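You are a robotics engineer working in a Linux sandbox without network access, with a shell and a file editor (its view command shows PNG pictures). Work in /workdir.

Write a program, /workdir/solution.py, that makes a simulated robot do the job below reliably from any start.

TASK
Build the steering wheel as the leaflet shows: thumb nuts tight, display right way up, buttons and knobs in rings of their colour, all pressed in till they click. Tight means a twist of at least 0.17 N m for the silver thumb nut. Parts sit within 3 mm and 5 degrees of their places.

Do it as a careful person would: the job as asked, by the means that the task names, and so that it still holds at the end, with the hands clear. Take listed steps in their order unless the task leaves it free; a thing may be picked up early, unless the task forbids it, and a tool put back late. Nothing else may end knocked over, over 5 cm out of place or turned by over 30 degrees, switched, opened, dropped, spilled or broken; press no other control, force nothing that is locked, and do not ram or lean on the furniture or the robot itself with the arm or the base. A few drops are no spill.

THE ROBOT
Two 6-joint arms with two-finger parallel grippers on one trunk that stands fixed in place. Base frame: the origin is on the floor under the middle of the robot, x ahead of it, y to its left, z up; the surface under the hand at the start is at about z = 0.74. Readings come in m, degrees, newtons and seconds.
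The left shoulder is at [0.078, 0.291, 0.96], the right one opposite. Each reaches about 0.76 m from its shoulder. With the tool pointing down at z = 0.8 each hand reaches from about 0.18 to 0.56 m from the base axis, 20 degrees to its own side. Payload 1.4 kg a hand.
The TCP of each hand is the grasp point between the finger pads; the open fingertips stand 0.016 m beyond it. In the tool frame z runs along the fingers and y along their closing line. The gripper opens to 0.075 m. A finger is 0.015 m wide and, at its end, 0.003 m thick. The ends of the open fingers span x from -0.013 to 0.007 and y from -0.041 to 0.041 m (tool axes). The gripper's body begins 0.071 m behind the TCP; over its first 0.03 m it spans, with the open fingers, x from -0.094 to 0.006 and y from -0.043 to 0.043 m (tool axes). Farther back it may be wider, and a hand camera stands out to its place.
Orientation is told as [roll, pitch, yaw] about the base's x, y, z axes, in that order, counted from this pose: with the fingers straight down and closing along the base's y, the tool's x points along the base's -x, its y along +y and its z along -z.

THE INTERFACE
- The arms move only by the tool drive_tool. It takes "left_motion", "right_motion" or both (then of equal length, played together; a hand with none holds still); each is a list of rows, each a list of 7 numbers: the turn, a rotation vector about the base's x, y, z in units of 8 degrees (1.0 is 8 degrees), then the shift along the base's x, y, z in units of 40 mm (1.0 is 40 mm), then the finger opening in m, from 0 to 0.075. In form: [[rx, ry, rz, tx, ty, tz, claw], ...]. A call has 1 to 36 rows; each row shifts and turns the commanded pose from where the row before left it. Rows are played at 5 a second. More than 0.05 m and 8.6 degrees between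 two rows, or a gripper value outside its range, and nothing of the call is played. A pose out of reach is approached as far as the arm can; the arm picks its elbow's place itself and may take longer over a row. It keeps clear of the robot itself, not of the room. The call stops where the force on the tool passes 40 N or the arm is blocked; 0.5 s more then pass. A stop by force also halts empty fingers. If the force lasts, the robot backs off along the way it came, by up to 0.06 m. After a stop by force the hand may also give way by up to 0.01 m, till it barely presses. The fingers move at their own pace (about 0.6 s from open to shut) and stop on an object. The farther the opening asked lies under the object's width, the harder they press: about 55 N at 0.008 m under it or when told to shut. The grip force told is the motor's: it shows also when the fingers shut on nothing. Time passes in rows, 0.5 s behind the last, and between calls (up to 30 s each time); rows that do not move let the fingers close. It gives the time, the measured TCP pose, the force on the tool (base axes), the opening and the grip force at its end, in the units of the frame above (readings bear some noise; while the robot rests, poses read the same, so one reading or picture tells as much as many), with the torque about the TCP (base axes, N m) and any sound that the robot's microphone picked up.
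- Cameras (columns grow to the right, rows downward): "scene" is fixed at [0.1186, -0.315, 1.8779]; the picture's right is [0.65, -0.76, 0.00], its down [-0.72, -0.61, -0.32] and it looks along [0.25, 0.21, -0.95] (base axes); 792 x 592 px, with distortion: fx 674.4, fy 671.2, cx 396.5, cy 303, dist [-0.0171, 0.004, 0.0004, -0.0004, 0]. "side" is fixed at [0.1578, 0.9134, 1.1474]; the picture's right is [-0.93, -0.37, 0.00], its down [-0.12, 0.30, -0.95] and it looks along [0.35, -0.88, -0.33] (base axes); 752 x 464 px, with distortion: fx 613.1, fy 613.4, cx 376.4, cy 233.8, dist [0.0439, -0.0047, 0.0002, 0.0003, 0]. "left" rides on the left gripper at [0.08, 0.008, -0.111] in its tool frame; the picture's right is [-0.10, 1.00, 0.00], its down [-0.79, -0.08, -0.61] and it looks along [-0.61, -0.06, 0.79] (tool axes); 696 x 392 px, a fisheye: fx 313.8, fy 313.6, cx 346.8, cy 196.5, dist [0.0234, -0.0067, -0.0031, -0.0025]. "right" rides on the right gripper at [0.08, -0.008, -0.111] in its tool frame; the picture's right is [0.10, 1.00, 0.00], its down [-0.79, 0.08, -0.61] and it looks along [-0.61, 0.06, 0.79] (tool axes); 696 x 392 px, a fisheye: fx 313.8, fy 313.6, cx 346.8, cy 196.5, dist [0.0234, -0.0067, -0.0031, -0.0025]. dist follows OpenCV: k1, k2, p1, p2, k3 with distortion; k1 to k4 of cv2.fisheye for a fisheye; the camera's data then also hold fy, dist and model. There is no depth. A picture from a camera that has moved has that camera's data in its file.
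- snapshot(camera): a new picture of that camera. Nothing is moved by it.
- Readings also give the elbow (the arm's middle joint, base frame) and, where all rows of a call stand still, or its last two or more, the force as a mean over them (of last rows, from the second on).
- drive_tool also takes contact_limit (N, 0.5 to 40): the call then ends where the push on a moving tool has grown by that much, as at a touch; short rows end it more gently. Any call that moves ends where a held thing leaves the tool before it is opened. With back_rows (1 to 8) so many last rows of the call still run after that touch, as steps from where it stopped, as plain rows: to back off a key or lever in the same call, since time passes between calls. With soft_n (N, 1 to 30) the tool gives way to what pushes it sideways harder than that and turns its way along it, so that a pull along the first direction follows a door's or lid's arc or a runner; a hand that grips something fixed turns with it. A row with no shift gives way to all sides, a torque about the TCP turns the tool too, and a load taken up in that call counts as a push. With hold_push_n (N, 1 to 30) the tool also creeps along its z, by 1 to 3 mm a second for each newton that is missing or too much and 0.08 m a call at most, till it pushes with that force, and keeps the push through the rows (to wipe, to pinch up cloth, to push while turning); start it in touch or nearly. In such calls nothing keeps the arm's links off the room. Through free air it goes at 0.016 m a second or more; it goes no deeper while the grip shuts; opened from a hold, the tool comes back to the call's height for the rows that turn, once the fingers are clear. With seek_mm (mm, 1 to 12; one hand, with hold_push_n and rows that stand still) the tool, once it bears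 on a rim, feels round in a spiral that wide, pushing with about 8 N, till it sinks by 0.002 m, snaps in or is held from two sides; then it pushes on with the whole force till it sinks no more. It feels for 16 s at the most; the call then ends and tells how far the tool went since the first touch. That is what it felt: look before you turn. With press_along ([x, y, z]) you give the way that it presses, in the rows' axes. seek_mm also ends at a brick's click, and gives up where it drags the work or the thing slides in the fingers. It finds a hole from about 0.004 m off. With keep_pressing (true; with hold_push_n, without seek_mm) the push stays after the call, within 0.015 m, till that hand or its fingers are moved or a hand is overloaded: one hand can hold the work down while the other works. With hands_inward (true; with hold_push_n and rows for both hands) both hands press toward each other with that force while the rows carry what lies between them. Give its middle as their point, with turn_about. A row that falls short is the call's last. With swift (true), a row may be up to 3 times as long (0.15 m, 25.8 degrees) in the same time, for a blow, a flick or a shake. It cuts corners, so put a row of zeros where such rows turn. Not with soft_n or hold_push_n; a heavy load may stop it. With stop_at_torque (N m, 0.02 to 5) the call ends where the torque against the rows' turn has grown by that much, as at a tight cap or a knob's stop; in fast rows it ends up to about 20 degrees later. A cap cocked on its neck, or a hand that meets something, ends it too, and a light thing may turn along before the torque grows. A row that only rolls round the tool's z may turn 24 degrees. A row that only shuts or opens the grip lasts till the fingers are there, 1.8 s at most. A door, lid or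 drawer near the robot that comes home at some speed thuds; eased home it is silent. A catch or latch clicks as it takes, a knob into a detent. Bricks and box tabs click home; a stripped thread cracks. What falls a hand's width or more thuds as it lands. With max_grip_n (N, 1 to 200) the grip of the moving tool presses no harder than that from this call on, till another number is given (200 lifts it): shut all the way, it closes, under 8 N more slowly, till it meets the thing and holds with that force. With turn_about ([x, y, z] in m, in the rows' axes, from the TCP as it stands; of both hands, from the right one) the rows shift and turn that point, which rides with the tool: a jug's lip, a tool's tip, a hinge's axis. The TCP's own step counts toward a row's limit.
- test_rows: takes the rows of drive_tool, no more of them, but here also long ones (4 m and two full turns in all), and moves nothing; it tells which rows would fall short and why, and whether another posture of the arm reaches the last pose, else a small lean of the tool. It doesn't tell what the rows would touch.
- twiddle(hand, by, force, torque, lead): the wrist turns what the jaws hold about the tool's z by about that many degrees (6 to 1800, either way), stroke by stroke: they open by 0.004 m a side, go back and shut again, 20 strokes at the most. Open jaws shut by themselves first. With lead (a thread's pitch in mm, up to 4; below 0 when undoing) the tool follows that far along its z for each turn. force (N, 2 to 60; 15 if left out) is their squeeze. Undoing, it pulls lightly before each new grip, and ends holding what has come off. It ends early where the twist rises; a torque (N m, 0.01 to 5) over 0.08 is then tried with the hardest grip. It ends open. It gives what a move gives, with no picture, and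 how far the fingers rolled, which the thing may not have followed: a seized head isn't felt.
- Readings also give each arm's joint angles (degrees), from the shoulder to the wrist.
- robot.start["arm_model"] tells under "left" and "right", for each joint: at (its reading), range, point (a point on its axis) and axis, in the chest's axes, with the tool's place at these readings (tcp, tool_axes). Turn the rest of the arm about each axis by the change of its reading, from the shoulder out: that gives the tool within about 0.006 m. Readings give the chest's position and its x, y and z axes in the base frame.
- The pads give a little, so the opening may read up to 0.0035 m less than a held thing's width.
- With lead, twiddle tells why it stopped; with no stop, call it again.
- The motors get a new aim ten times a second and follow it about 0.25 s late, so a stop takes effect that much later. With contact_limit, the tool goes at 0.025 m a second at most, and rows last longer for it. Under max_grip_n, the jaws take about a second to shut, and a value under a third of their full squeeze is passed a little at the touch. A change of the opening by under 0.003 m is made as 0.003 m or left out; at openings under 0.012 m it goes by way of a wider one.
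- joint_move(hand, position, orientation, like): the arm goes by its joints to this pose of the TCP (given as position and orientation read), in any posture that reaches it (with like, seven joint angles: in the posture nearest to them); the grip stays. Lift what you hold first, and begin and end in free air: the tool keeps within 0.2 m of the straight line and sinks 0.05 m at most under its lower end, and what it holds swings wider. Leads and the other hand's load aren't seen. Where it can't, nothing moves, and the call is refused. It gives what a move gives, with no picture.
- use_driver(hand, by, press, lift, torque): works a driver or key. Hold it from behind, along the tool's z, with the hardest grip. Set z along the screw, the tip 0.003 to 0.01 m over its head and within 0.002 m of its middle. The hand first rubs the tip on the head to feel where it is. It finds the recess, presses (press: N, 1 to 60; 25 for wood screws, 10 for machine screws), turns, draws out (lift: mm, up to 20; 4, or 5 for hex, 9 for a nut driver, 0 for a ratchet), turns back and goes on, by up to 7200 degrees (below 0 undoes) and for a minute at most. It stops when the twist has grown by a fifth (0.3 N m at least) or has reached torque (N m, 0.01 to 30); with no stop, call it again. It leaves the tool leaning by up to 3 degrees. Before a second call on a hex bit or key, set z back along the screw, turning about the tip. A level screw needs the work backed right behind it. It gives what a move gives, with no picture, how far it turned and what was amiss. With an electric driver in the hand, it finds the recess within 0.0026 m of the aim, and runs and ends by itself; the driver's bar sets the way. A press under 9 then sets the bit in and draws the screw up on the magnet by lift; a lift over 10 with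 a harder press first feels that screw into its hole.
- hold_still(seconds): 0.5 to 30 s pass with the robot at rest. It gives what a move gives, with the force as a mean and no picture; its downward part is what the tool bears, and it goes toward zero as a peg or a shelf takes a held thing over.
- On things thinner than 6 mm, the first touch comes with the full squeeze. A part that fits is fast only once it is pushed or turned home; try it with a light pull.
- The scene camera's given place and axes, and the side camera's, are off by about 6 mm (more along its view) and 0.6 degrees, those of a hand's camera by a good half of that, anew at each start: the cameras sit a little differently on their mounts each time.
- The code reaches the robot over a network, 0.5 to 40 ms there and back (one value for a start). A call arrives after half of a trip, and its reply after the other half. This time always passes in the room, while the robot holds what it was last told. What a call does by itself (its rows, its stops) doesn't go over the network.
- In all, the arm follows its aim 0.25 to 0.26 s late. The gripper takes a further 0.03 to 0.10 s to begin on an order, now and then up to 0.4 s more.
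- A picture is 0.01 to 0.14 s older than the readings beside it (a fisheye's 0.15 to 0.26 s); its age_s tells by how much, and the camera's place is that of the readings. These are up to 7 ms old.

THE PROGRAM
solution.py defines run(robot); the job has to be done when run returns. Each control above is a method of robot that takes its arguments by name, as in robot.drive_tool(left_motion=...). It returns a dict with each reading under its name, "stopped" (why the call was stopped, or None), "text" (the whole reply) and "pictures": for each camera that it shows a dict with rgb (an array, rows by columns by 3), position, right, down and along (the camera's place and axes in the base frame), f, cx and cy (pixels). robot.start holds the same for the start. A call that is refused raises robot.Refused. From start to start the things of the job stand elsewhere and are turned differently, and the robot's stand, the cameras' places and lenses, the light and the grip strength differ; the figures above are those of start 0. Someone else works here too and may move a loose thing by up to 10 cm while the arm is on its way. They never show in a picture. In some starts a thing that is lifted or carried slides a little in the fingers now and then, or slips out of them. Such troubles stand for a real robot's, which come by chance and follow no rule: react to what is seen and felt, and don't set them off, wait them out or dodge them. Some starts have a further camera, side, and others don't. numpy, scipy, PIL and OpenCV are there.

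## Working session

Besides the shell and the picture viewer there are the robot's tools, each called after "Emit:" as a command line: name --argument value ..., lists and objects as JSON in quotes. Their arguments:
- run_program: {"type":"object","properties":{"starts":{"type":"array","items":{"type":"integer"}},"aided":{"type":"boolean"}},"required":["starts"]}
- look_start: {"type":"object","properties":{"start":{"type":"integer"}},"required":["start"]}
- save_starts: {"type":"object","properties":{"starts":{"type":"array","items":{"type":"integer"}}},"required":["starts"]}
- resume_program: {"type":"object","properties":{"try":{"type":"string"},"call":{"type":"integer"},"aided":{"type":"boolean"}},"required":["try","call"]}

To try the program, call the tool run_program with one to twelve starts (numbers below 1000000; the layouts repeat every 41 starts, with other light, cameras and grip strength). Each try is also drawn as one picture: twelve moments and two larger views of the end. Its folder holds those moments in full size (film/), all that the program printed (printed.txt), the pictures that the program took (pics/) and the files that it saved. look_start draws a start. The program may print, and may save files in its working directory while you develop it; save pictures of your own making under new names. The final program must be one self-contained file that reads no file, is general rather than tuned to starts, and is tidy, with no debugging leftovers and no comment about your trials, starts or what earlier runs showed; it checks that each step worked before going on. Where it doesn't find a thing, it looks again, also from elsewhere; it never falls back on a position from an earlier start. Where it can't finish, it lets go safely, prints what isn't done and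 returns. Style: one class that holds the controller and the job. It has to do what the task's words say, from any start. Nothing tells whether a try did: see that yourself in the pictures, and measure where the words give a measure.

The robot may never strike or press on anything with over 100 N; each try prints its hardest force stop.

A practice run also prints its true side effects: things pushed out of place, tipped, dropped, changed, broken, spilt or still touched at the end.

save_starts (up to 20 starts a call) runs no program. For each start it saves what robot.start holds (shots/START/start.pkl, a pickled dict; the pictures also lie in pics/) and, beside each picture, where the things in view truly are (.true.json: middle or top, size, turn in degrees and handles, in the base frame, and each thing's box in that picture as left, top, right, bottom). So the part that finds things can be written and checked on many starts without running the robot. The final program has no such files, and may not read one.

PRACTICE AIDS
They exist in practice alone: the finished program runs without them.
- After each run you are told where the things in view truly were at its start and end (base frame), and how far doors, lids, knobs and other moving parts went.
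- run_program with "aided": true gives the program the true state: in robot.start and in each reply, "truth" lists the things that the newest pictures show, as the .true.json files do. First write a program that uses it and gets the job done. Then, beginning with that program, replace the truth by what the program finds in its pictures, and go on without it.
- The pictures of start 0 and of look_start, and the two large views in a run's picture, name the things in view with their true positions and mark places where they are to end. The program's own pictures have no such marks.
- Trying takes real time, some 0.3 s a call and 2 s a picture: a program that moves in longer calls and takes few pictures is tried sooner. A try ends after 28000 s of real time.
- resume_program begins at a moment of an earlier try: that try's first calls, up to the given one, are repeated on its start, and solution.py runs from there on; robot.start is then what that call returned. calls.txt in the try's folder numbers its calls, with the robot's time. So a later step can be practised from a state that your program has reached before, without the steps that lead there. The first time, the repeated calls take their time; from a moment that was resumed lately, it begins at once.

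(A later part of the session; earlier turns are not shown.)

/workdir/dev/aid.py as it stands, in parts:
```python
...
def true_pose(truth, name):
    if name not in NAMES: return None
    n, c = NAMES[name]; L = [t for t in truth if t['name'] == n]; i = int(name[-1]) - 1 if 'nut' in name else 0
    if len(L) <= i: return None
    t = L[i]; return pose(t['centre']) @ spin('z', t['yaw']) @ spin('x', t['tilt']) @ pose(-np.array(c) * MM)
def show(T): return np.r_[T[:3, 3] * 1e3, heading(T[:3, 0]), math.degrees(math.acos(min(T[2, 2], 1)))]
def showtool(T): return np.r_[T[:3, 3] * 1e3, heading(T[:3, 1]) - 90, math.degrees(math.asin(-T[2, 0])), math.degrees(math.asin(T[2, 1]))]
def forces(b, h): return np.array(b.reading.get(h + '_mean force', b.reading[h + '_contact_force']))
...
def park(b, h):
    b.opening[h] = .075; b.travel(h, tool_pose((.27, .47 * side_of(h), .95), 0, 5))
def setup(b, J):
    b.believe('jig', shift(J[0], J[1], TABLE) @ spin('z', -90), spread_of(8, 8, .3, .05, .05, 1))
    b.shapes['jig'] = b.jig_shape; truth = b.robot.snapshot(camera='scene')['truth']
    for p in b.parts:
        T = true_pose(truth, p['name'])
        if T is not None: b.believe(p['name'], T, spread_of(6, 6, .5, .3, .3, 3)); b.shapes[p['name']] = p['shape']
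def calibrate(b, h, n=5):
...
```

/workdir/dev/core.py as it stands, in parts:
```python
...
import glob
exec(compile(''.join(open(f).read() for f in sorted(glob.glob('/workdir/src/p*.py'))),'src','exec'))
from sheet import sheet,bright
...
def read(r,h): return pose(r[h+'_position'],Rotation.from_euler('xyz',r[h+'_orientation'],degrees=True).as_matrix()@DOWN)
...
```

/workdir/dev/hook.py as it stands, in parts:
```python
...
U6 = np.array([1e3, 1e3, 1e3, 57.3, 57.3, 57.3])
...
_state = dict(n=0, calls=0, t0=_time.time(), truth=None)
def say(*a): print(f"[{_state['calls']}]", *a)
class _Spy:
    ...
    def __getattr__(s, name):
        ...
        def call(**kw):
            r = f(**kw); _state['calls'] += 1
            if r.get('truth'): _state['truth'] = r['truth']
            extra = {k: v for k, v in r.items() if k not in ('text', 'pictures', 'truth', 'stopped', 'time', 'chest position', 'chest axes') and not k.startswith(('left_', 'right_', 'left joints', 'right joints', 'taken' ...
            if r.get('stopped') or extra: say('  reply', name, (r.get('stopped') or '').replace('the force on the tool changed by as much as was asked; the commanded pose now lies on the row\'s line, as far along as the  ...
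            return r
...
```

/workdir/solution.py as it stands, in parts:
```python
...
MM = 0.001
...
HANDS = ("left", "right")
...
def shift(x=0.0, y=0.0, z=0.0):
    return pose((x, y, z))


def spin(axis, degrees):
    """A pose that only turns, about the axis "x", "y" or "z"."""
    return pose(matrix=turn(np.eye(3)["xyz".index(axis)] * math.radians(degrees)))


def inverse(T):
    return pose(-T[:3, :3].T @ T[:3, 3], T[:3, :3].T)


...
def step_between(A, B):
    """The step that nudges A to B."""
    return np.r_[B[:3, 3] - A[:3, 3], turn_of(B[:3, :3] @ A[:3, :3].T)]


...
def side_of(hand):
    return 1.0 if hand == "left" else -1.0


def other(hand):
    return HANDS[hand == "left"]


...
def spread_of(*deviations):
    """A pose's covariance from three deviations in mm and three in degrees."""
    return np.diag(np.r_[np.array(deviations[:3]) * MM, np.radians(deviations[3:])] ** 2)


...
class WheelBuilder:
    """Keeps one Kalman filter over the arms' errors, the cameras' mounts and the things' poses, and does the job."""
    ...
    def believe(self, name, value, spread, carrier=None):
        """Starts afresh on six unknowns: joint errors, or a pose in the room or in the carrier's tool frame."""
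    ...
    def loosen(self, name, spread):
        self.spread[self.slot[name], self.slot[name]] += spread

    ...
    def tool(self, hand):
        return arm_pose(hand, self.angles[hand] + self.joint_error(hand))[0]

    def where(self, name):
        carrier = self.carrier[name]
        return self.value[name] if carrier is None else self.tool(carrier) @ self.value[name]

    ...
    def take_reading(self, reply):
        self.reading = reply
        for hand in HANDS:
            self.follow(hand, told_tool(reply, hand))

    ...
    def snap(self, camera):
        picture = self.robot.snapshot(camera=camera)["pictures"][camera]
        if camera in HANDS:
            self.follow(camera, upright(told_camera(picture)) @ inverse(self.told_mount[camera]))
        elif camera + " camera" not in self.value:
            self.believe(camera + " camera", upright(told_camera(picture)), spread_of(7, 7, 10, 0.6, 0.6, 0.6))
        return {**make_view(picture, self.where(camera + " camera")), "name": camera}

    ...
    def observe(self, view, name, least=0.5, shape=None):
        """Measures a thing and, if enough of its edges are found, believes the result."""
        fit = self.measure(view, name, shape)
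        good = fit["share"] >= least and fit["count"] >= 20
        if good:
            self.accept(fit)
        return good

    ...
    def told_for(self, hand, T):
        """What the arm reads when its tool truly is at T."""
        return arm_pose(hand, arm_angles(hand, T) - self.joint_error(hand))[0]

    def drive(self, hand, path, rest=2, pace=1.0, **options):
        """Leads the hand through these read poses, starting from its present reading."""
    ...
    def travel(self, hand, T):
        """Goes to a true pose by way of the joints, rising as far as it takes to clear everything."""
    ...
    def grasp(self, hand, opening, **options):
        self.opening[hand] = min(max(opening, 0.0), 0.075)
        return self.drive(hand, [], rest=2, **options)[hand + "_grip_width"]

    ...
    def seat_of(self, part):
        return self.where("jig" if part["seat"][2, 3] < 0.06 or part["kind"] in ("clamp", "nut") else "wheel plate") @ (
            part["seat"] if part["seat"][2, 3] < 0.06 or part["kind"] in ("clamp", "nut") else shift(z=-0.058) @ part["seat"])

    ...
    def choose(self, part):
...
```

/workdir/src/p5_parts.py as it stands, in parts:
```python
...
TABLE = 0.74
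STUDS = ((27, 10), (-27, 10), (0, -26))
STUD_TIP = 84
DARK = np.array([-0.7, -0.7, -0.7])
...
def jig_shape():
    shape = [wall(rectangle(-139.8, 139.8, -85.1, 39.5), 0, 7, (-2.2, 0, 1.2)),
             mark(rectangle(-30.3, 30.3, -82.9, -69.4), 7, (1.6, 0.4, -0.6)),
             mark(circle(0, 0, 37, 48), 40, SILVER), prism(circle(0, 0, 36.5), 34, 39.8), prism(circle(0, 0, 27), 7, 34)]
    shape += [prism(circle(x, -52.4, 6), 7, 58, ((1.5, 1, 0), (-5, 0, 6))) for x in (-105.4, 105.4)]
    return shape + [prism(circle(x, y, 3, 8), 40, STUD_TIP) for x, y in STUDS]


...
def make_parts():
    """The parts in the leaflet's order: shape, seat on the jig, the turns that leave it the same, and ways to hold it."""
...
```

View /workdir/start0/pics/000_scene.png

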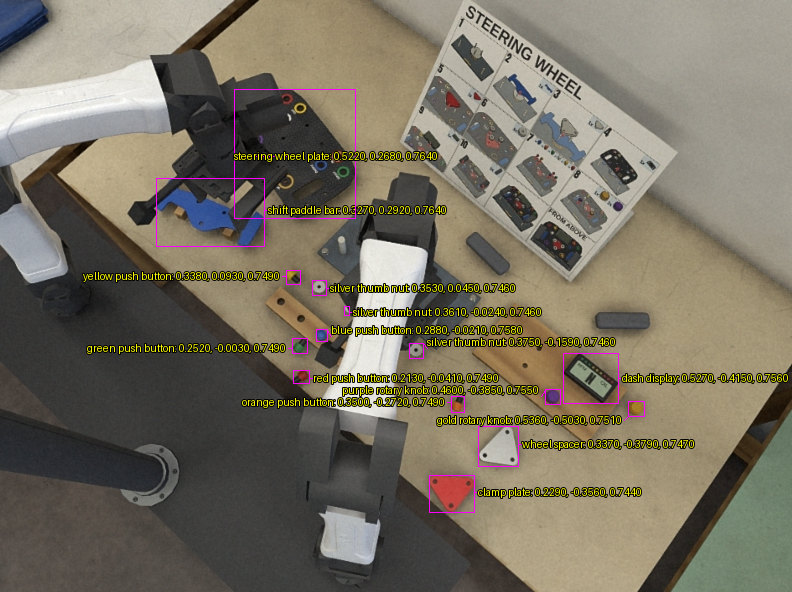

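```bash
cd /workdir && ls v | head -80; ls runs; ls runs/009_start0 | head -30; cat runs/009_start0/printed.txt | cut -c1-200 | head -120
```

```text
a.png
b.png
leaf.png
m0.png
m12.png
m16.png
m4.png
m8.png
o16.png
o25.png
o34.png
002_start1
005_start0
006_start0
007_start0
008_start0
008_start17
009_start0
010_start0
011_start0
calls.txt
film
film.png
o0005.jpg
o0007.jpg
o0009.jpg
o0012.jpg
o0014.jpg
o0016.jpg
o0018.jpg
o0021.jpg
o0027.jpg
o0029.jpg
o0033.jpg
o0037.jpg
o0041.jpg
o0045.jpg
o0048.jpg
o0050.jpg
o0055.jpg
o0057.jpg
o0061.jpg
o0065.jpg
o0071.jpg
o0075.jpg
o0078.jpg
o0081.jpg
o0086.jpg
o0088.jpg
o0092.jpg
[1]   reply drive_tool  {"left joints allow a turn about the tool's z of": [80.0, -160.0]}
[2]   reply drive_tool  {"right joints allow a turn about the tool's z of": [160.0, -80.0]}
[3]   reply snapshot  {'taken': ''}
[3] skip view
[4]   reply drive_tool  {"right joints allow a turn about the tool's z of": [180.0, -60.0]}
[5]   reply snapshot  {'taken': ''}
[5]   see r right fingers ok 0.68 n338 [-0.5 -6.   2.4  0.2  0.  -0. ] sd [2.7 3.5 4.  0.3 0.3 0.3]
[5] first 0.8728754668838716 [ 3.5  2.4  2.1 -0.6 -2.   1.3]
[6]   reply drive_tool  {"right joints allow a turn about the tool's z of": [60.0, -170.0]}
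[7]   reply snapshot  {'taken': ''}
[7]   see r right fingers ok 0.65 n338 [ 0. -0. -0.  0. -0.  0.] sd [0.3 0.3 0.3 0.1 0.2 0.2]
[7]   see r jig ok 0.90 n345 [-0.4  1.1  2.   0.1  0.2  0. ] sd [4.7 5.3 4.9 0.8 0.9 0.7]
[8]   reply drive_tool  {"right joints allow a turn about the tool's z of": [120.0, -120.0]}
[9]   reply snapshot  {'taken': ''}
[9]   see r right fingers ok 0.65 n338 [ 0.1 -0.  -0.  -0.  -0.   0. ] sd [0.2 0.2 0.2 0.1 0.1 0.2]
[9]   see r jig ok 0.92 n363 [ 1.7 -0.9 -0.2  0.1 -0.  -0.4] sd [4.4 4.2 4.7 0.6 0.7 0.6]
[9] skip view
[9] skip view
[9] right offsets [-0.4  0.1  0.3  0.7  1.   1.2] jig [483.  -42.7 740.  -90.2   0. ]
[10]   reply drive_tool  {"right joints allow a turn about the tool's z of": [160.0, -80.0]}
[10] skip view
[11]   reply drive_tool  {"left joints allow a turn about the tool's z of": [170.0, -60.0]}
[12]   reply snapshot  {'taken': ''}
[12]   see l left fingers ok 0.65 n326 [-0.9 -2.   0.7 -0.2 -0.2 -0.1] sd [3.6 2.6 4.  0.3 0.3 0.3]
[12] first 0.9388287127501636 [ 2.6 -4.8 -0.7  0.3  0.6 -1.4]
[13]   reply drive_tool  {"left joints allow a turn about the tool's z of": [60.0, -170.0]}
[14]   reply snapshot  {'taken': ''}
[14]   see l left fingers ok 0.68 n326 [ 0.   0.   0.  -0.1  0.1 -0.1] sd [0.3 0.3 0.3 0.2 0.1 0.2]
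[14]   see l jig ok 0.84 n306 [ 0.2  1.5  0.4 -0.2 -0.3 -0.3] sd [5.2 4.9 5.3 0.7 0.9 0.7]
[15]   reply drive_tool  {"left joints allow a turn about the tool's z of": [120.0, -120.0]}
[16]   reply snapshot  {'taken': ''}
[16]   see l left fingers ok 0.64 n326 [-0.  0.  0.  0.  0. -0.] sd [0.2 0.2 0.2 0.1 0.1 0.2]
[16]   see l jig ok 0.93 n319 [-1.1 -1.   1.  -0.1 -0.2  0.3] sd [4.4 4.6 5.  0.6 0.6 0.6]
[16] skip view
[16] skip view
[16] left offsets [-0.3 -0.5  0.9 -0.6  0.6 -1.6] jig [484.4 -46.5 740.  -90.3   0. ]
[16] ==== paddle bar left 0.9675555475890781 [-87.5  25.1  11.6  90.   12.    0. ]
[17]   reply drive_tool  {"left joints allow a turn about the tool's z of": [120.0, -120.0]}
[18]   reply snapshot  {'taken': ''}
[18]   see l paddle bar ok 0.86 n319 [-4.1 -2.1 -2.4  0.2  0.6 -0.5] sd [7.7 6.8 2.4 0.5 0.7 3.1]
[18]   see l jig ok 0.82 n42 [-1.8 -0.8  0.6 -0.1 -0.  -0.1] sd [4.9 3.7 1.8 0.3 0.3 0.5]
[19]   reply drive_tool  {"left joints allow a turn about the tool's z of": [120.0, -130.0]}
[20]   reply drive_tool  {"left joints allow a turn about the tool's z of": [120.0, -130.0]}
[21]   reply snapshot  {'taken': ''}
[21]   see l paddle bar ok 0.85 n363 [-1.1 -1.4  0.1  0.   0.1 -0.3] sd [2.2 1.4 1.2 0.3 0.4 0.3]
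[21]   see l jig ok 0.89 n28 [-0.2  0.  -0.3  0.  -0.  -0.1] sd [1.5 1.3 1.1 0.2 0.2 0.3]
[21] paddle bar seen [327.4 290.3 761.9 -74.3   0.2] true [327.4 292.1 762.  -74.    0. ]
[22]   reply drive_tool  {"left joints allow a turn about the tool's z of": [120.0, -130.0]}
[23]   reply drive_tool  {"left joints allow a turn about the tool's z of": [120.0, -130.0]}
[24]   reply drive_tool  {"left joints allow a turn about the tool's z of": [120.0, -130.0]}
[24] miss 0.7368940281848447 0.8806869979512766 [-0.1  0.2  0.7]
[25]   reply drive_tool  {"left joints allow a turn about the tool's z of": [120.0, -130.0]}
[25] width 0.019 0.02 55.6 [0.7 0.1 4.6]
[26]   reply drive_tool  {"left joints allow a turn about the tool's z of": [120.0, -130.0]}
[27]   reply snapshot  {'taken': ''}
[27]   see l paddle bar ok 0.82 n372 [-0.4 -0.9  1.  -0.3  0.2  0.1] sd [1.6 2.  1.5 2.  2.  2. ]
[28]   reply drive_tool  {"left joints allow a turn about the tool's z of": [0.0, -90.0]}
[29]   reply snapshot  {'taken': ''}
[29]   see l paddle bar ok 0.81 n373 [ 0.1 -0.1 -0.   0.1  0.   0. ] sd [0.4 0.3 0.4 0.3 0.5 0.3]
[29]   see l jig ok 0.78 n130 [ 0.5  0.4  1.3 -0.1 -0.2  0.2] sd [4.7 4.3 4.5 0.5 0.7 0.6]
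[29] off [-1.5 -2.3 65.3  0.3  0.  -1.2]
[30]   reply drive_tool  {"left joints allow a turn about the tool's z of": [150.0, -90.0]}
[31]   reply drive_tool  {"left joints allow a turn about the tool's z of": [150.0, -90.0]}
[32]   reply drive_tool  {"left joints allow a turn about the tool's z of": [60.0, -90.0]}
[32] miss 2.262219906048489 [-1.   0.5 -1.7]
[33]   reply snapshot  {'taken': ''}
[33]   see l paddle bar ok 0.81 n373 [ 0.1 -0.  -0.  -0.   0.   0.1] sd [0.4 0.2 0.4 0.3 0.5 0.3]
[33]   see l jig ok 0.81 n126 [ 0.9 -0.2  1.8 -0.1 -0.2  0. ] sd [3.2 2.8 3.4 0.4 0.5 0.4]
[33] off [ 1.8 -1.3 55.2 -0.1 -0.3  0.2]
[34]   reply drive_tool  {"left joints allow a turn about the tool's z of": [150.0, -90.0]}
[35]   reply drive_tool  {"left joints allow a turn about the tool's z of": [150.0, -90.0]}
[36]   reply drive_tool  {"left joints allow a turn about the tool's z of": [150.0, -90.0]}
[36] miss 2.7988048855112857 [ 0.9 -0.3 -1.4]
[37]   reply snapshot  {'taken': ''}
[37]   see l paddle bar ok 0.80 n374 [ 0.  -0.1  0.1  0.1 -0.1  0.1] sd [0.4 0.2 0.4 0.3 0.5 0.3]
[37]   see l jig ok 0.79 n109 [-0.7 -0.8  0.5 -0.1 -0.  -0.2] sd [2.8 2.2 3.2 0.3 0.5 0.3]
[37] off [-1.   1.7 45.7  0.4  0.5  0.4]
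[38]   reply drive_tool  {"left joints allow a turn about the tool's z of": [150.0, -90.0]}
[38] miss 0.5538496241909892 [ 0.1  0.1 -1.4]
[39]   reply drive_tool  {"left joints allow a turn about the tool's z of": [150.0, -90.0]}
[39] down [ 0.2  0.8 42.9  0.  -0.  -0.2] [ 2.  -1.4 -0.7] [0.12, -0.02, -0.03]
[40]   reply drive_tool  {"left joints allow a turn about the tool's z of": [150.0, -90.0]}
[40] down [ 0.6  0.2 36.6 -0.1 -0.1 -0.2] [ 0.1 -0.5 -1.3] [0.1, -0.02, 0.02]
[41]   reply snapshot  {'taken': ''}
[41]   see l paddle bar ok 0.92 n332 [ 0.2 -0.1  0.3 -0.1  0.1  0.1] sd [0.4 0.2 0.4 2.  2.  2. ]
[41]   see l jig ok 0.84 n105 [-0.3  0.1 -0.2 -0.   0.1 -0. ] sd [2.3 1.7 2.3 0.3 0.4 0.3]
[41] off [ 1.2  0.2 36.8 -0.1 -0.  -0. ]
[42]   reply drive_tool  {"left joints allow a turn about the tool's z of": [150.0, -90.0]}
[42] down [ 0.9  0.2  3.5 -0.3 -0.2  0. ] [-1.7  0.8 -0.6] [0.06, 0.02, -0.02]
[43]   reply drive_tool  {"left joints allow a turn about the tool's z of": [150.0, -90.0]}
[44]   reply drive_tool  {"left joints allow a turn about the tool's z of": [150.0, -90.0]}
[45]   reply snapshot  {'taken': ''}
[45]   see l jig ok 0.68 n100 [-0.6  0.   1.   0.1  0.1 -0. ] sd [3.3 2.8 3.3 0.4 0.5 0.4]
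[45]   see l paddle bar ok 0.77 n265 [ 1.6 -0.2 -0.1  0.2  0.1  0.1] sd [2.1 2.7 0.7 0.3 0.3 1.3]
[45] placed [ 1.3  0.1 -0.1  0.2  0.2  0.1] [483.3 -46.9 740.1 -90.3   0. ] [487.4 -45.  780.  -90.    0. ]
[45] ==== spacer right 0.9210895060828234 [-10.9  -4.5  19.6  53.1  12.    0. ]
[46]   reply drive_tool  {"left joints allow a turn about the tool's z of": [80.0, -160.0]}
[47]   reply drive_tool  {"right joints allow a turn about the tool's z of": [190.0, -50.0]}
[48]   reply snapshot  {'taken': ''}
[48]   see r spacer NO 0.00 n181 [ 0.  0.  0. -0. -0.  0.] sd [7.6 6.7 2.6 0.6 0.8 3.1]
[48]   see r jig NO 0.00 n0 [0. 0. 0. 0. 0. 0.] sd [5.5 4.1 4.4 0.5 0.8 0.6]
[49]   reply drive_tool  {"right joints allow a turn about the tool's z of": [190.0, -50.0]}
[50]   reply snapshot  {'taken': ''}
[50]   see r spacer NO 0.00 n221 [ 0.  0.  0. -0. -0. -0.] sd [7.6 6.7 2.6 0.6 0.8 3.1]
[50]   see r jig NO 0.00 n0 [0. 0. 0. 0. 0. 0.] sd [5.5 4.  4.4 0.5 0.8 0.6]
[50] spacer seen [ 337.7 -371.   740.    -5.     0. ] true [ 296.6 -453.   740.    -4.     0. ]
[51]   reply drive_tool  {"right joints allow a turn about the tool's z of": [190.0, -50.0]}
[52]   reply drive_tool  {"right joints allow a turn about the tool's z of": [190.0, -50.0]}
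[52] miss 0.5152985033230919 0.9624753229729077 [-0.3 -0.1  0.8]
[53]   reply drive_tool  {"right joints allow a turn about the tool's z of": [190.0, -50.0]}
[53] width 0.0 0.06155637791065216 38.2 [-1.1 -0.1  0.9]
[54]   reply drive_tool  {"right joints allow a turn about the tool's z of": [190.0, -50.0]}
[55]   reply snapshot  {'taken': ''}
[55]   see r spacer NO 0.06 n196 [ 2.3 -2.3 -0.4 -0.6  3.1 -1.6] sd [1.8 1.7 1.5 2.  2.  2. ]
[56]   reply drive_tool  {"right joints allow a turn about the tool's z of": [50.0, -30.0]}
[57]   reply snapshot  {'taken': ''}
[57]   see r spacer NO 0.18 n195 [-2.1 -3.   1.8  0.2 -2.4 -4.4] sd [1.7 1.9 1.5 2.  2.1 2. ]
[57]   see r jig ok 0.76 n161 [-1.  -0.5  0.3  0.4  0.4  0.1] sd [4.5 4.5 4.2 0.6 0.7 0.6]
[57] off [ 2.9  4.5 62.9  0.1 -0.6  0.4]
[58]   reply drive_tool  {"right joints allow a turn about the tool's z of": [50.0, -40.0]}
```

```bash
cd /workdir && cat dev/sheet.py dev/e2.py; cat runs/011_start0/printed.txt | cut -c1-220 | head -80
```

```text
import pickle,sys,cv2,numpy as np
def sheet(ims,cols,out,scale=1,labels=None):
    h=max(i.shape[0] for i in ims); w=max(i.shape[1] for i in ims); rows=(len(ims)+cols-1)//cols
    S=np.zeros((rows*h,cols*w,3),np.uint8)
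    for k,i in enumerate(ims): S[k//cols*h:k//cols*h+i.shape[0],k%cols*w:k%cols*w+i.shape[1]]=i
    S=cv2.resize(S,None,fx=scale,fy=scale,interpolation=cv2.INTER_CUBIC if scale>1 else cv2.INTER_AREA)[:,:,::-1].copy()
    for k in range(len(ims)): cv2.putText(S,str(labels[k] if labels else k),(int(k%cols*w*scale)+3,int(k//cols*h*scale)+16),0,0.55,(0,255,255),1,cv2.LINE_AA)
    cv2.imwrite(out,S)
def bright(im,g=0.65): return (255*(im/255.)**g).astype(np.uint8)
if __name__=='__main__':
    L=pickle.load(open(sys.argv[1]+'/log.pkl','rb')); I=[i for i,l in enumerate(L) if l['tag']==sys.argv[2]]
    sheet([bright(L[i]['pic']['rgb'],0.8) for i in I],int(sys.argv[3]),'/workdir/v/a.png',float(sys.argv[4]),I)
def run(robot):
    b = WheelBuilder(robot); h = 'right'; park(b, 'left')
    cmd = told_tool(robot.start, h)
    def go(T, rest=2, pace=.6, tag=''):
        nonlocal cmd
        s = step_between(cmd, T); row = np.r_[np.degrees(s[3:]) / 8, s[:3] / .04]; n = max(math.ceil(max(np.linalg.norm(row[:3]), np.linalg.norm(row[3:])) / pace), 1)
        b.take_reading(b.robot.drive_tool(right_motion=[(row / n).tolist() + [.075]] * n + [[0] * 6 + [.075]] * rest)); cmd = T; rep(tag)
    def rep(tag):
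        M = told_tool(b.reading, h); print(tag.ljust(8), 'cmd', (cmd[:3, 3] - A[:3, 3]) * 1e3, 'got', (M[:3, 3] - A[:3, 3]) * 1e3, 'dq', np.array2string(np.degrees(arm_angles(h, M) - arm_angles(h, cmd)), precision=2), 'F', b.reading[h + '_contact_force'], 't', b.reading['time'])
    A = tool_pose((.49, -.05, .88), 35, 15)
    go(A, 0, 1, 'big')
    for i in range(4): b.take_reading(b.robot.hold_still(seconds=.5 if i < 3 else 3)); rep('hold')
    for i in range(2): go(A, 1, tag='zero')
    for ax in range(3):
        for d in (1, 2, 3, 6, 5, 4, 3, 0):
            go(pose(np.eye(3)[ax] * d * MM) @ A, 0, tag='xyz'[ax])
    for i in range(2):
        go(shift(z=.02) @ A, 0, tag='up'); go(A, 0, tag='down'); go(A, 0, tag='zero')
    for i in range(2):
        go(shift(z=.02) @ A, 0, .1, tag='slowup'); go(A, 0, .1, tag='slowdn'); go(A, 0, tag='zero')
big      cmd [0. 0. 0.] got [-2.7 -1.2  2.2] dq [ 0.08 -0.59  0.55  0.31 -0.5   1.42] F [-2.4, -1.2, -0.9] t 5.8
hold     cmd [0. 0. 0.] got [-1.  -0.9  1.7] dq [ 0.04 -0.19 -0.05  0.42 -0.33  0.42] F [-2.7, -1.9, 0.4] t 6.8
hold     cmd [0. 0. 0.] got [-1.  -0.9  1.7] dq [ 0.04 -0.33  0.21  0.2  -0.32  0.42] F [-3.1, -0.7, -0.2] t 7.8
hold     cmd [0. 0. 0.] got [-0.9 -0.9  1.7] dq [ 0.03 -0.31  0.16  0.22 -0.32  0.42] F [-2.9, -0.9, -0.6] t 8.8
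hold     cmd [0. 0. 0.] got [-0.7 -0.8  1.6] dq [ 0.03 -0.23  0.05  0.26 -0.32  0.41] F [-1.1, -1.3, -0.1] t 12.3
zero     cmd [0. 0. 0.] got [-0.7 -0.8  1.6] dq [ 0.03 -0.23  0.05  0.26 -0.32  0.41] F [-1.8, -0.6, -0.4] t 13.2
zero     cmd [0. 0. 0.] got [-0.6 -0.8  1.6] dq [ 0.02 -0.2  -0.01  0.28 -0.32  0.41] F [-1.9, -1.0, 0.1] t 14.2
x        cmd [1. 0. 0.] got [-0.6 -0.8  1.6] dq [ 0.08 -0.5   0.53  0.04 -0.33  0.46] F [-1.4, -1.0, -0.5] t 14.9
x        cmd [2. 0. 0.] got [1.  0.2 1.9] dq [ 0.14 -0.59  0.66 -0.29 -0.32  0.53] F [-3.0, -0.9, 0.0] t 15.6
x        cmd [3. 0. 0.] got [3.4 1.  2.1] dq [ 0.13 -0.47  0.43 -0.48 -0.27  0.43] F [-2.7, -1.2, -0.8] t 16.3
x        cmd [6. 0. 0.] got [8.2 1.4 2. ] dq [ 0.09 -0.47  0.49 -0.95 -0.33  0.39] F [-3.0, -1.8, 0.0] t 17.0
x        cmd [5. 0. 0.] got [6.3 0.5 0.7] dq [ 0.03 -0.29  0.42 -0.65 -0.24  0.33] F [1.4, 0.7, -0.1] t 17.7
x        cmd [4. 0. 0.] got [ 4.1 -0.9 -2. ] dq [-0.03 -0.01  0.46 -0.38 -0.28  0.26] F [1.9, 1.5, 0.6] t 18.4
x        cmd [3. 0. 0.] got [ 2.6 -1.2 -2.5] dq [-0.02  0.24  0.11  0.03 -0.3   0.26] F [3.5, 3.0, 0.1] t 19.2
x        cmd [0. 0. 0.] got [-1.2 -1.9 -2.5] dq [-0.07  0.33 -0.08  0.44 -0.19  0.11] F [3.7, 1.9, 1.0] t 19.9
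y        cmd [0. 1. 0.] got [-1.2 -1.3 -2.4] dq [-0.11  0.12  0.29  0.18 -0.15 -0.02] F [1.0, 1.1, -0.4] t 20.6
y        cmd [0. 2. 0.] got [-0.2  0.6 -1.1] dq [-0.06 -0.03  0.29 -0.08 -0.2  -0.06] F [-1.4, -1.0, -0.9] t 21.3
y        cmd [0. 3. 0.] got [-0.2  0.7 -1.1] dq [-0.14 -0.19  0.58 -0.2  -0.18 -0.14] F [-2.1, -0.7, -0.4] t 22.0
y        cmd [0. 6. 0.] got [2.5 5.5 2.2] dq [-0.12 -0.41  0.3  -0.61 -0.14 -0.39] F [-2.7, -1.9, 0.7] t 22.7
y        cmd [0. 5. 0.] got [1.8 5.1 1.8] dq [-0.04 -0.2  -0.   -0.31 -0.07 -0.32] F [0.3, 0.9, 1.3] t 23.4
y        cmd [0. 4. 0.] got [1.9 4.1 1.4] dq [-0.05 -0.17  0.04 -0.37 -0.1  -0.23] F [1.3, 0.6, 1.2] t 24.1
y        cmd [0. 3. 0.] got [-0.9  2.1 -2.2] dq [ 0.04 -0.    0.49 -0.2  -0.18 -0.16] F [2.8, 2.2, 1.1] t 24.9
y        cmd [0. 0. 0.] got [-2.2 -0.9 -3.2] dq [ 0.09  0.21  0.3   0.18 -0.18  0.07] F [3.6, 2.2, 0.9] t 25.6
z        cmd [0. 0. 1.] got [-2.2 -1.7 -1.9] dq [ 0.01 -0.08  0.75 -0.09 -0.18  0.09] F [2.9, 2.4, 1.0] t 26.3
z        cmd [0. 0. 2.] got [-0.9 -0.8 -0.6] dq [ 0.05  0.01  0.55 -0.28 -0.26  0.14] F [-0.2, -0.4, -1.4] t 27.0
z        cmd [0. 0. 3.] got [-0.6 -1.  -0.3] dq [ 0.01 -0.08  0.88 -0.62 -0.24  0.1 ] F [0.3, 0.7, -0.7] t 27.7
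z        cmd [0. 0. 6.] got [ 1.3 -0.5  2.8] dq [-0.07 -0.17  1.06 -1.21 -0.18  0.04] F [-0.7, -0.3, -1.2] t 28.4
z        cmd [0. 0. 5.] got [ 1.1 -0.6  2.9] dq [-0.06 -0.1   0.67 -0.79 -0.19  0.04] F [-1.4, -1.5, -1.0] t 29.1
z        cmd [0. 0. 4.] got [ 0.8 -0.7  2.7] dq [-0.06 -0.2   0.68 -0.69 -0.19  0.05] F [2.6, 1.7, 0.1] t 29.9
z        cmd [0. 0. 3.] got [ 0.6 -0.4  2.3] dq [-0.01 -0.06  0.28 -0.34 -0.21  0.09] F [0.7, 0.5, -0.4] t 30.6
z        cmd [0. 0. 0.] got [-1.5 -1.1 -0.4] dq [ 0.02 -0.06  0.18  0.27 -0.16  0.11] F [1.8, 1.1, 0.2] t 31.3
up       cmd [ 0.  0. 20.] got [ 3.3  0.7 17.4] dq [-0.05 -0.5   1.58 -2.11 -0.23  0.07] F [-1.0, -1.1, -0.8] t 32.0
down     cmd [0. 0. 0.] got [-5.3 -4.  -3.5] dq [-0.02 -0.22  1.1   0.5  -0.26  0.15] F [2.9, 1.0, 0.1] t 32.7
zero     cmd [0. 0. 0.] got [-2.2 -2.5 -3.6] dq [-0.07 -0.2   1.14 -0.35 -0.18  0.11] F [2.3, 1.3, 0.4] t 33.4
up       cmd [ 0.  0. 20.] got [ 3.6  0.9 17.1] dq [-0.05 -0.37  1.42 -2.07 -0.23  0.07] F [-0.2, -0.5, -0.1] t 34.1
down     cmd [0. 0. 0.] got [-4.6 -3.5 -2.6] dq [-0.01 -0.22  0.91  0.5  -0.22  0.06] F [2.6, 1.9, 0.3] t 34.8
zero     cmd [0. 0. 0.] got [-2.5 -2.2 -2.9] dq [-0.02 -0.24  1.06 -0.22 -0.17  0.06] F [2.8, 1.0, 0.2] t 35.6
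slowup   cmd [ 0.  0. 20.] got [ 1.3  0.2 19.1] dq [-0.01 -0.55  1.26 -1.32 -0.18  0.1 ] F [-1.9, -0.4, -1.3] t 37.3
slowdn   cmd [0. 0. 0.] got [-1.1 -1.   1.6] dq [ 0.   -0.22  0.03  0.39 -0.14  0.1 ] F [0.3, 0.2, 0.2] t 39.0
zero     cmd [0. 0. 0.] got [-0.6 -0.8  1.5] dq [ 0.02 -0.34  0.28  0.04 -0.23  0.12] F [-0.4, 1.1, 0.5] t 39.7
slowup   cmd [ 0.  0. 20.] got [ 2.1  1.4 21.2] dq [ 0.06 -0.49  0.7  -1.12 -0.14  0.08] F [-3.5, -1.5, -0.4] t 41.4
slowdn   cmd [0. 0. 0.] got [-1.6 -1.7  0.4] dq [-0.03 -0.34  0.51  0.12 -0.14  0.06] F [1.1, 0.1, 0.0] t 43.1
zero     cmd [0. 0. 0.] got [-1.3 -1.4  0.5] dq [-0.03 -0.35  0.5   0.04 -0.14  0.07] F [1.5, 0.6, 0.3] t 43.8
```

View /workdir/v/leaf.png

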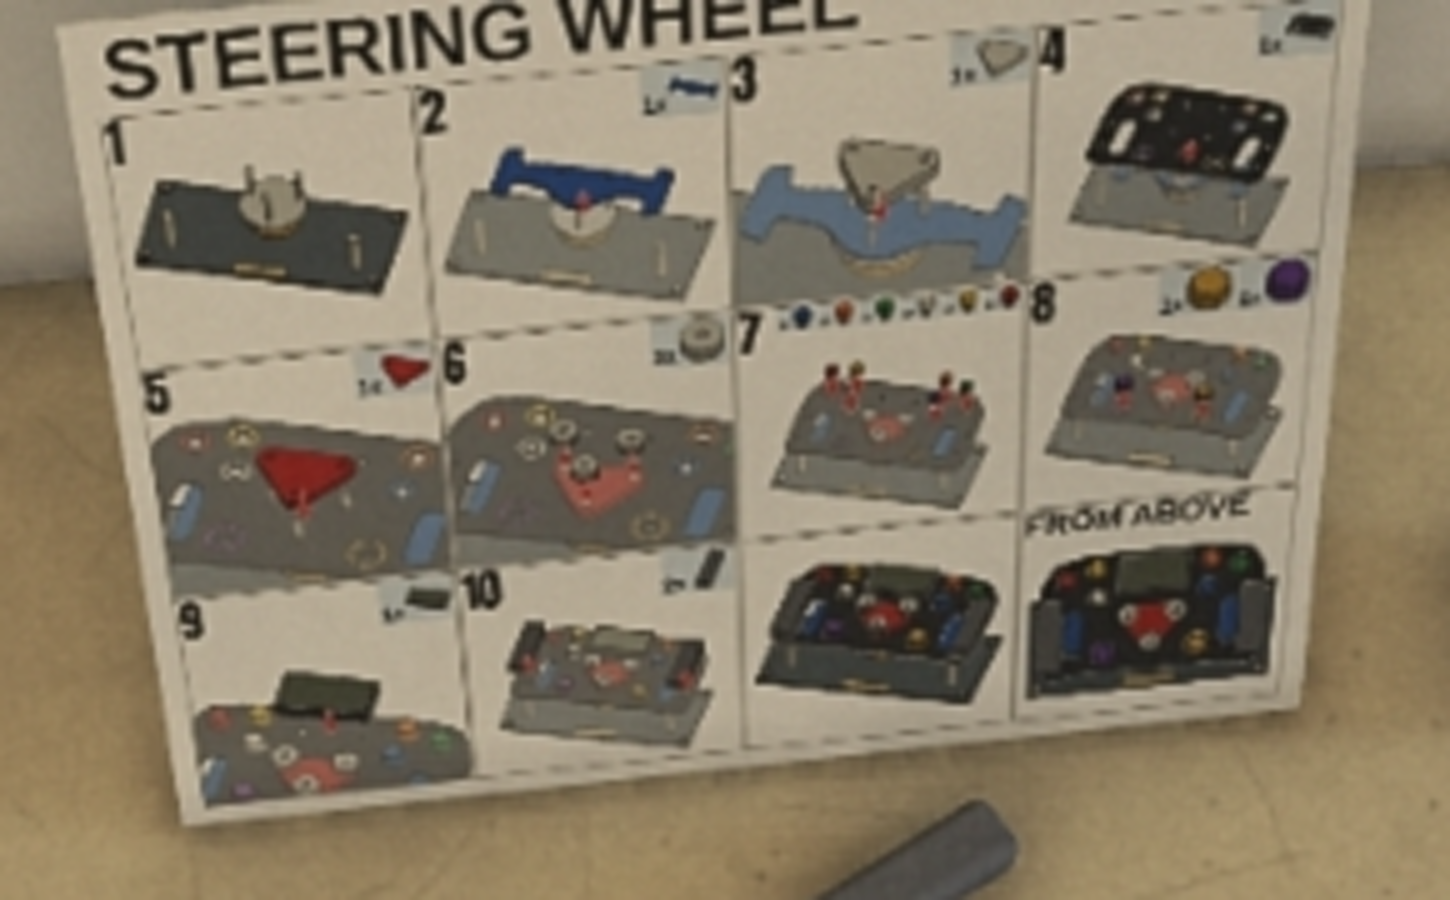

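View /workdir/runs/009_start0/film.png

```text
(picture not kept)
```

```bash
cd /workdir && sed -i 's/^STUD_TIP = 84/STUD_TIP = 82/' src/p5_parts.py && cat > build.py <<'E'
import sys,glob,base64,zlib
"""build.py [dev script ... @state.pkl]: joins the sources; with a script, adds the practice hooks and that script"""
s=''.join(open(f).read() for f in sorted(glob.glob('/workdir/src/p*.py')))
for f in sys.argv[1:]:
    if f==sys.argv[1]: s+='\n\n'+open('/workdir/dev/hook.py').read()
    if f.startswith('@'): s+='\n\nSTATE = '+repr(base64.b64encode(zlib.compress(open(f[1:],'rb').read())))+'\n'
    elif '=' in f: s+='\n'+f+'\n'
    elif f!='-': s+='\n\n'+open(f).read()
open('/workdir/solution.py','w').write(s)
E
python - <<'E'
s=open('dev/hook.py').read()
s=s.replace("'left joints', 'right joints', 'taken', 'stopped in'))}","'left joints', 'right joints', 'taken', 'stopped in'))}")
s=s.replace("not k.startswith(('left_', 'right_', 'left joints', 'right joints', 'taken', 'stopped in'))","not k.startswith(('left_', 'right_', 'left joints', 'right joints', 'taken', 'stopped in'))")
open('dev/hook.py','w').write(s)
E
cat >> dev/hook.py <<'E'
STATE = None
def checkpoint(b):
    b.take_reading(b.robot.hold_still(seconds=.5)); say('CHECKPOINT')
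    d = {k: v for k, v in b.__dict__.items() if k not in ('robot', 'parts', 'jig_shape', 'shapes', 'reading')}
    d['shapes'] = {k: (None if k in [p['name'] for p in b.parts] + ['jig'] else v) for k, v in b.shapes.items()}; d['calls'] = _state['calls']
    pickle.dump(d, open(f"c{_state['calls']:04d}.pkl", 'wb'))
def restore(robot):
    import base64, zlib
    d = pickle.loads(zlib.decompress(base64.b64decode(STATE))); _state['calls'] = d.pop('calls')
    b = WheelBuilder.__new__(WheelBuilder); b.__dict__.update(d); b.robot = _Spy(robot); b.reading = robot.start
    b.parts, b.jig_shape = make_parts(), jig_shape(); own = {p['name']: p['shape'] for p in b.parts}; own['jig'] = b.jig_shape
    b.shapes = {k: own[k] if v is None else v for k, v in d['shapes'].items()}
    return b
E
cat > dev/e3.py <<'E'
def locate(b, part):
    name = part['name']; T = true_pose(_state['truth'], name)
    if T is not None and np.linalg.norm(T[:3, 3] - b.where(name)[:3, 3]) > .012:
        say('MOVED', name); b.believe(name, T, spread_of(6, 6, .5, .3, .3, 3)); return True
def slow(b, h, T, pace=.08, **o):
    r = b.drive(h, [b.told_for(h, T)], pace=pace, **o)
    say('  slow miss', step_between(T, b.tool(h)) * U6, forces(b, h), r[h + '_torque']); return r
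def pick(b, part):
    name = part['name']
    while True:
        way = b.choose(part); h = way['hand']; say('====', name, h, way['score'], showtool(way['pose']))
        if b.tool(other(h))[1, 3] * side_of(h) > -.4: park(b, other(h))
        b.opening[h] = min(way['width'] + .012, .075)
        b.travel(h, shift(z=.045) @ b.where(name) @ way['pose'])
        v = b.snap(h)
        if not locate(b, part): break
    b.observe(v, name)
    slow(b, h, shift(z=.025) @ b.where(name) @ way['pose'], .2); v = b.snap(h); b.observe(v, name)
    T = b.where(name) @ way['pose']
    slow(b, h, shift(z=.012) @ T); slow(b, h, T)
    before = inverse(b.tool(h)) @ b.where(name)
    w = b.grasp(h, 0); say('width', w, way['width'], b.reading[h + '_gripper_force'], forces(b, h))
    b.believe(name, before, spread_of(1.5, 2, 1.5, 2, 2, 2), h); b.held[h] = name
    slow(b, h, shift(z=.03) @ b.tool(h), .3); v = b.snap(h); b.observe(v, name)
    return way
def off(b, part, way): return step_between(b.seat_of(part) @ spin('z', way['turn']), b.where(part['name'])) * U6
def look(b, part, way):
    h, name = way['hand'], part['name']
    v = b.snap(h); b.loosen(name, spread_of(.3, .1, .3, .3, .5, .3)); b.observe(v, name); b.observe(v, 'jig')
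    if 'wheel plate' != name and part['seat'][2, 3] > .06: b.observe(v, 'wheel plate')
    T = true_pose(_state['truth'], name)
    say('off', off(b, part, way), 'true', show(T) if T is not None else '')
def hover(b, part, way, clear, bias=(0, 0)):
    h, name = way['hand'], part['name']
    goal = lambda z: shift(*bias, z) @ b.seat_of(part) @ spin('z', way['turn']) @ inverse(b.value[name])
    b.travel(h, goal(clear + .035)); look(b, part, way)
    slow(b, h, goal(clear + .018), .15); look(b, part, way)
    slow(b, h, goal(clear + .010)); look(b, part, way)
    slow(b, h, goal(clear + .004), .05)
    return goal
def seek(b, h, push=8, mm=4):
    r = b.drive(h, [], rest=2, hold_push_n=push, seek_mm=mm, press_along=[0, 0, -1]); say('seek', r['text'][:600])
def stack(b, part, bias):
    way = pick(b, part); h, name = way['hand'], part['name']
    clear = STUD_TIP * MM - part['seat'][2, 3]
    goal = hover(b, part, way, clear, bias); checkpoint(b)
    r = slow(b, h, goal(clear - .008), .05, contact_limit=4); look(b, part, way)
    if off(b, part, way)[2] > clear * 1e3 - 4: seek(b, h); look(b, part, way)
    slow(b, h, shift(z=-off(b, part, way)[2] * MM - .002) @ b.tool(h), .15, contact_limit=8); look(b, part, way)
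    b.grasp(h, way['width'] + .010); b.held[h] = None
    b.believe(name, b.seat_of(part), spread_of(.7, .7, .5, .3, .3, 1.2))
    slow(b, h, shift(z=.05) @ b.tool(h), .4); v = b.snap(h); b.observe(v, 'jig'); b.observe(v, name)
    say('placed', step_between(b.seat_of(part), b.where(name)) * U6, show(b.where('jig')), show(true_pose(_state['truth'], name)))
    checkpoint(b)
def run(robot):
    b = WheelBuilder(robot); b.believe('jig', shift(.487, -.043, TABLE) @ spin('z', -90), spread_of(8, 8, .3, .05, .05, 1))
    for h in HANDS: park(b, h)
    setup(b, (.487, -.043))
    for h in ('right', 'left'):
        calibrate(b, h, 6)
        if h == 'right': park(b, h)
    for part in b.parts[:4]: stack(b, part, (0, 0))
E
sed -i "s/extra = {k: v for k, v in r.items() if k not in (/extra = {k: v for k, v in r.items() if 'joints allow' not in k and k != 'taken' and k not in (/" dev/hook.py; grep -n "extra = " dev/hook.py; python build.py dev/aid.py dev/e3.py && python -c "import ast;ast.parse(open('solution.py').read())"
```

```text
15:            extra = {k: v for k, v in r.items() if 'joints allow' not in k and k != 'taken' and k not in ('text', 'pictures', 'truth', 'stopped', 'time', 'chest position', 'chest axes') and not k.startswith(('left_', 'right_', 'left joints', 'right joints', 'taken', 'stopped in'))}
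```

Emit:
run_program --starts '[0]' --aided true

```text
start 0: the program ran to its end; ended at 236 s after 127 calls; force stops 0; side effects: none; picture: runs/012_start0/film.png
truly, at the start (base frame, m): shift paddle bar middle [0.327, 0.292, 0.764], turned -74.0 degrees; wheel spacer middle [0.337, -0.379, 0.747], turned -5.0 degrees; steering wheel plate middle [0.522, 0.268, 0.764], turned -104.0 degrees; clamp plate middle [0.229, -0.356, 0.744], turned -53.0 degrees; silver thumb nut middle [0.353, 0.045, 0.746], turned 146.0 degrees; silver thumb nut middle [0.361, -0.024, 0.746], turned -61.0 degrees; silver thumb nut middle [0.375, -0.159, 0.746], turned -78.0 degrees; red push button middle [0.213, -0.041, 0.749], turned 163.0 degrees; yellow push button middle [0.338, 0.093, 0.749], turned -95.0 degrees; white push button middle [0.343, -0.082, 0.749], turned -3.0 degrees; green push button middle [0.252, -0.003, 0.749], turned 5.0 degrees; orange push button middle [0.35, -0.272, 0.749], turned 16.0 degrees; blue push button middle [0.288, -0.021, 0.758], turned -90.0 degrees; purple rotary knob middle [0.46, -0.385, 0.755], turned -90.0 degrees; gold rotary knob middle [0.536, -0.503, 0.751], turned -2.0 degrees; dash display middle [0.527, -0.415, 0.756], turned -90.0 degrees
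truly, at the end (base frame, m): shift paddle bar middle [0.487, -0.045, 0.782], turned -89.0 degrees; wheel spacer middle [0.479, -0.045, 0.791], turned -90.0 degrees; steering wheel plate middle [0.498, -0.045, 0.8], turned -90.0 degrees; clamp plate middle [0.479, -0.045, 0.806], turned -91.0 degrees; silver thumb nut middle [0.353, 0.045, 0.746], turned 146.0 degrees; silver thumb nut middle [0.361, -0.024, 0.746], turned -61.0 degrees; silver thumb nut middle [0.375, -0.159, 0.746], turned -78.0 degrees; red push button middle [0.213, -0.041, 0.749], turned 163.0 degrees; yellow push button middle [0.338, 0.093, 0.749], turned -95.0 degrees; white push button middle [0.343, -0.082, 0.749], turned -3.0 degrees; green push button middle [0.252, -0.003, 0.749], turned 5.0 degrees; orange push button middle [0.35, -0.272, 0.749], turned 16.0 degrees; blue push button middle [0.288, -0.021, 0.758], turned -90.0 degrees; purple rotary knob middle [0.46, -0.385, 0.755], turned -90.0 degrees; gold rotary knob middle [0.536, -0.503, 0.751], turned -2.0 degrees; dash display middle [0.527, -0.415, 0.756], turned -90.0 degrees
5] [-0.01, 0.04, 0.01]
[117] CHECKPOINT
[118]   reply drive_tool stopped in row 8 (right hand): TOUCH 
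[118]   slow miss [ 0.5  0.9  7.1  0.4 -0.1 -0.1] [-1.9 -3.2  2.5] [-0.02, 0.0, 0.0]
[119]   see r clamp plate ok 0.92 n231 [ 0.  -0.   0.3 -0.4 -0.2  0. ] sd [0.2 0.4 0.4 0.6 0.5 0.3]
[119]   see r jig ok 0.75 n65 [-0.5 -0.2 -0.5 -0.   0.1 -0. ] sd [2.1 1.3 2.  0.3 0.4 0.2]
[119]   see r wheel plate ok 1.00 n318 [ 0.1  0.   0.1 -0.  -0.1  0.1] sd [0.4 0.6 1.5 0.2 0.2 0.1]
[119] off [ 0.4  1.7 19.3  0.1 -0.3 -0.1] true [486.1 -44.  822.1 -90.    1. ]
[120]   reply drive_tool  {'the right tool went since the first touch': [0.0007, 0.0002, 0.0003]}
[120] seek time: 231.1
left_position: [0.2707, 0.4698, 0.9558]
left_orientation: [-0.4, -5.0, -0.4]
left_contact_force: [0.3, -0.2, -0.6]
left_mean force: [-0.02, -0.06, -0.01]
left_torque: [0.02, 0.0, 0.0]
left_grip_width: 0.0748
left_gripper_force: 0.1
left_joint angles: [-35.4, 4.1, 0.0, 105.1, 67.0, 86.8, -35.8]
left_elbow: [0.0921, 0.3219, 1.223]
right_position: [0.4772, -0.0255, 0.8196]
right_orientation: [0.2, 13.2, -66.5]
right_contact_force: [0.5, -1.3, 7.0]
right_mean force: [0.16, -3.27, 7.64]
right_torque: [-0.03, -0.19, -0.2]
right_grip_width: 0.061
right_gripper_force: 52.7
right_joint angl
[121]   see r clamp plate ok 0.76 n174 [ 0.5 -0.2  0.6 -0.9  0.1  1.1] sd [0.2 0.4 0.4 0.6 0.5 0.4]
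[121]   see r jig ok 0.74 n62 [ 0.7  0.   0.2  0.  -0.1  0. ] sd [1.6 1.5 1.7 0.3 0.3 0.3]
[121]   see r wheel plate ok 1.01 n349 [-0.3 -0.  -1.4 -0.1 -0.   0.2] sd [0.4 1.2 1.5 0.2 0.2 0.2]
[121] off [ 0.9  0.7  0.5 -0.4  1.4  0. ] true [487.1 -45.  803.3 -90.    2. ]
[122]   slow miss [-0.3 -0.3  2.   0.2 -0.1  0. ] [-0.3 -2.6  9.5] [0.04, -0.22, -0.22]
[123]   see r clamp plate ok 0.77 n173 [ 0.4 -0.1  0.3 -0.7  0.   0.2] sd [0.2 0.4 0.4 0.7 0.6 0.4]
[123]   see r jig ok 0.75 n65 [-0.6 -0.2 -0.4 -0.   0.1 -0. ] sd [1.1 0.7 1.3 0.2 0.3 0.1]
[123]   see r wheel plate ok 1.01 n348 [ 0.   0.3 -0.1 -0.1 -0.   0.1] sd [0.4 0.5 1.1 0.2 0.2 0.1]
[123] off [ 1.1  0.7  0.5 -0.7  1.3  0.3] true [487.1 -44.9 803.3 -89.    2. ]
[125]   slow miss [ 6.2  0.9 -9.9 -0.4 -1.4  0.2] [ 0.2  0.  -0.9] [0.01, -0.01, 0.01]
[126]   see r jig ok 0.73 n58 [-0.8  0.  -0.  -0.   0.1 -0. ] sd [2.2 1.9 2.1 0.3 0.4 0.3]
[126]   see r clamp plate ok 0.64 n171 [ 2.2  0.6  2.2  0.1 -0.2 -1.1] sd [0.9 1.  1.8 0.4 0.4 1.2]
[126] placed [ 1.5  0.2  0.  -0.1 -0.1 -1.1] [482.6 -46.8 740.  -90.7   0.1] [487.  -45.1 802.  -91.    0. ]
[127] CHECKPOINT
```

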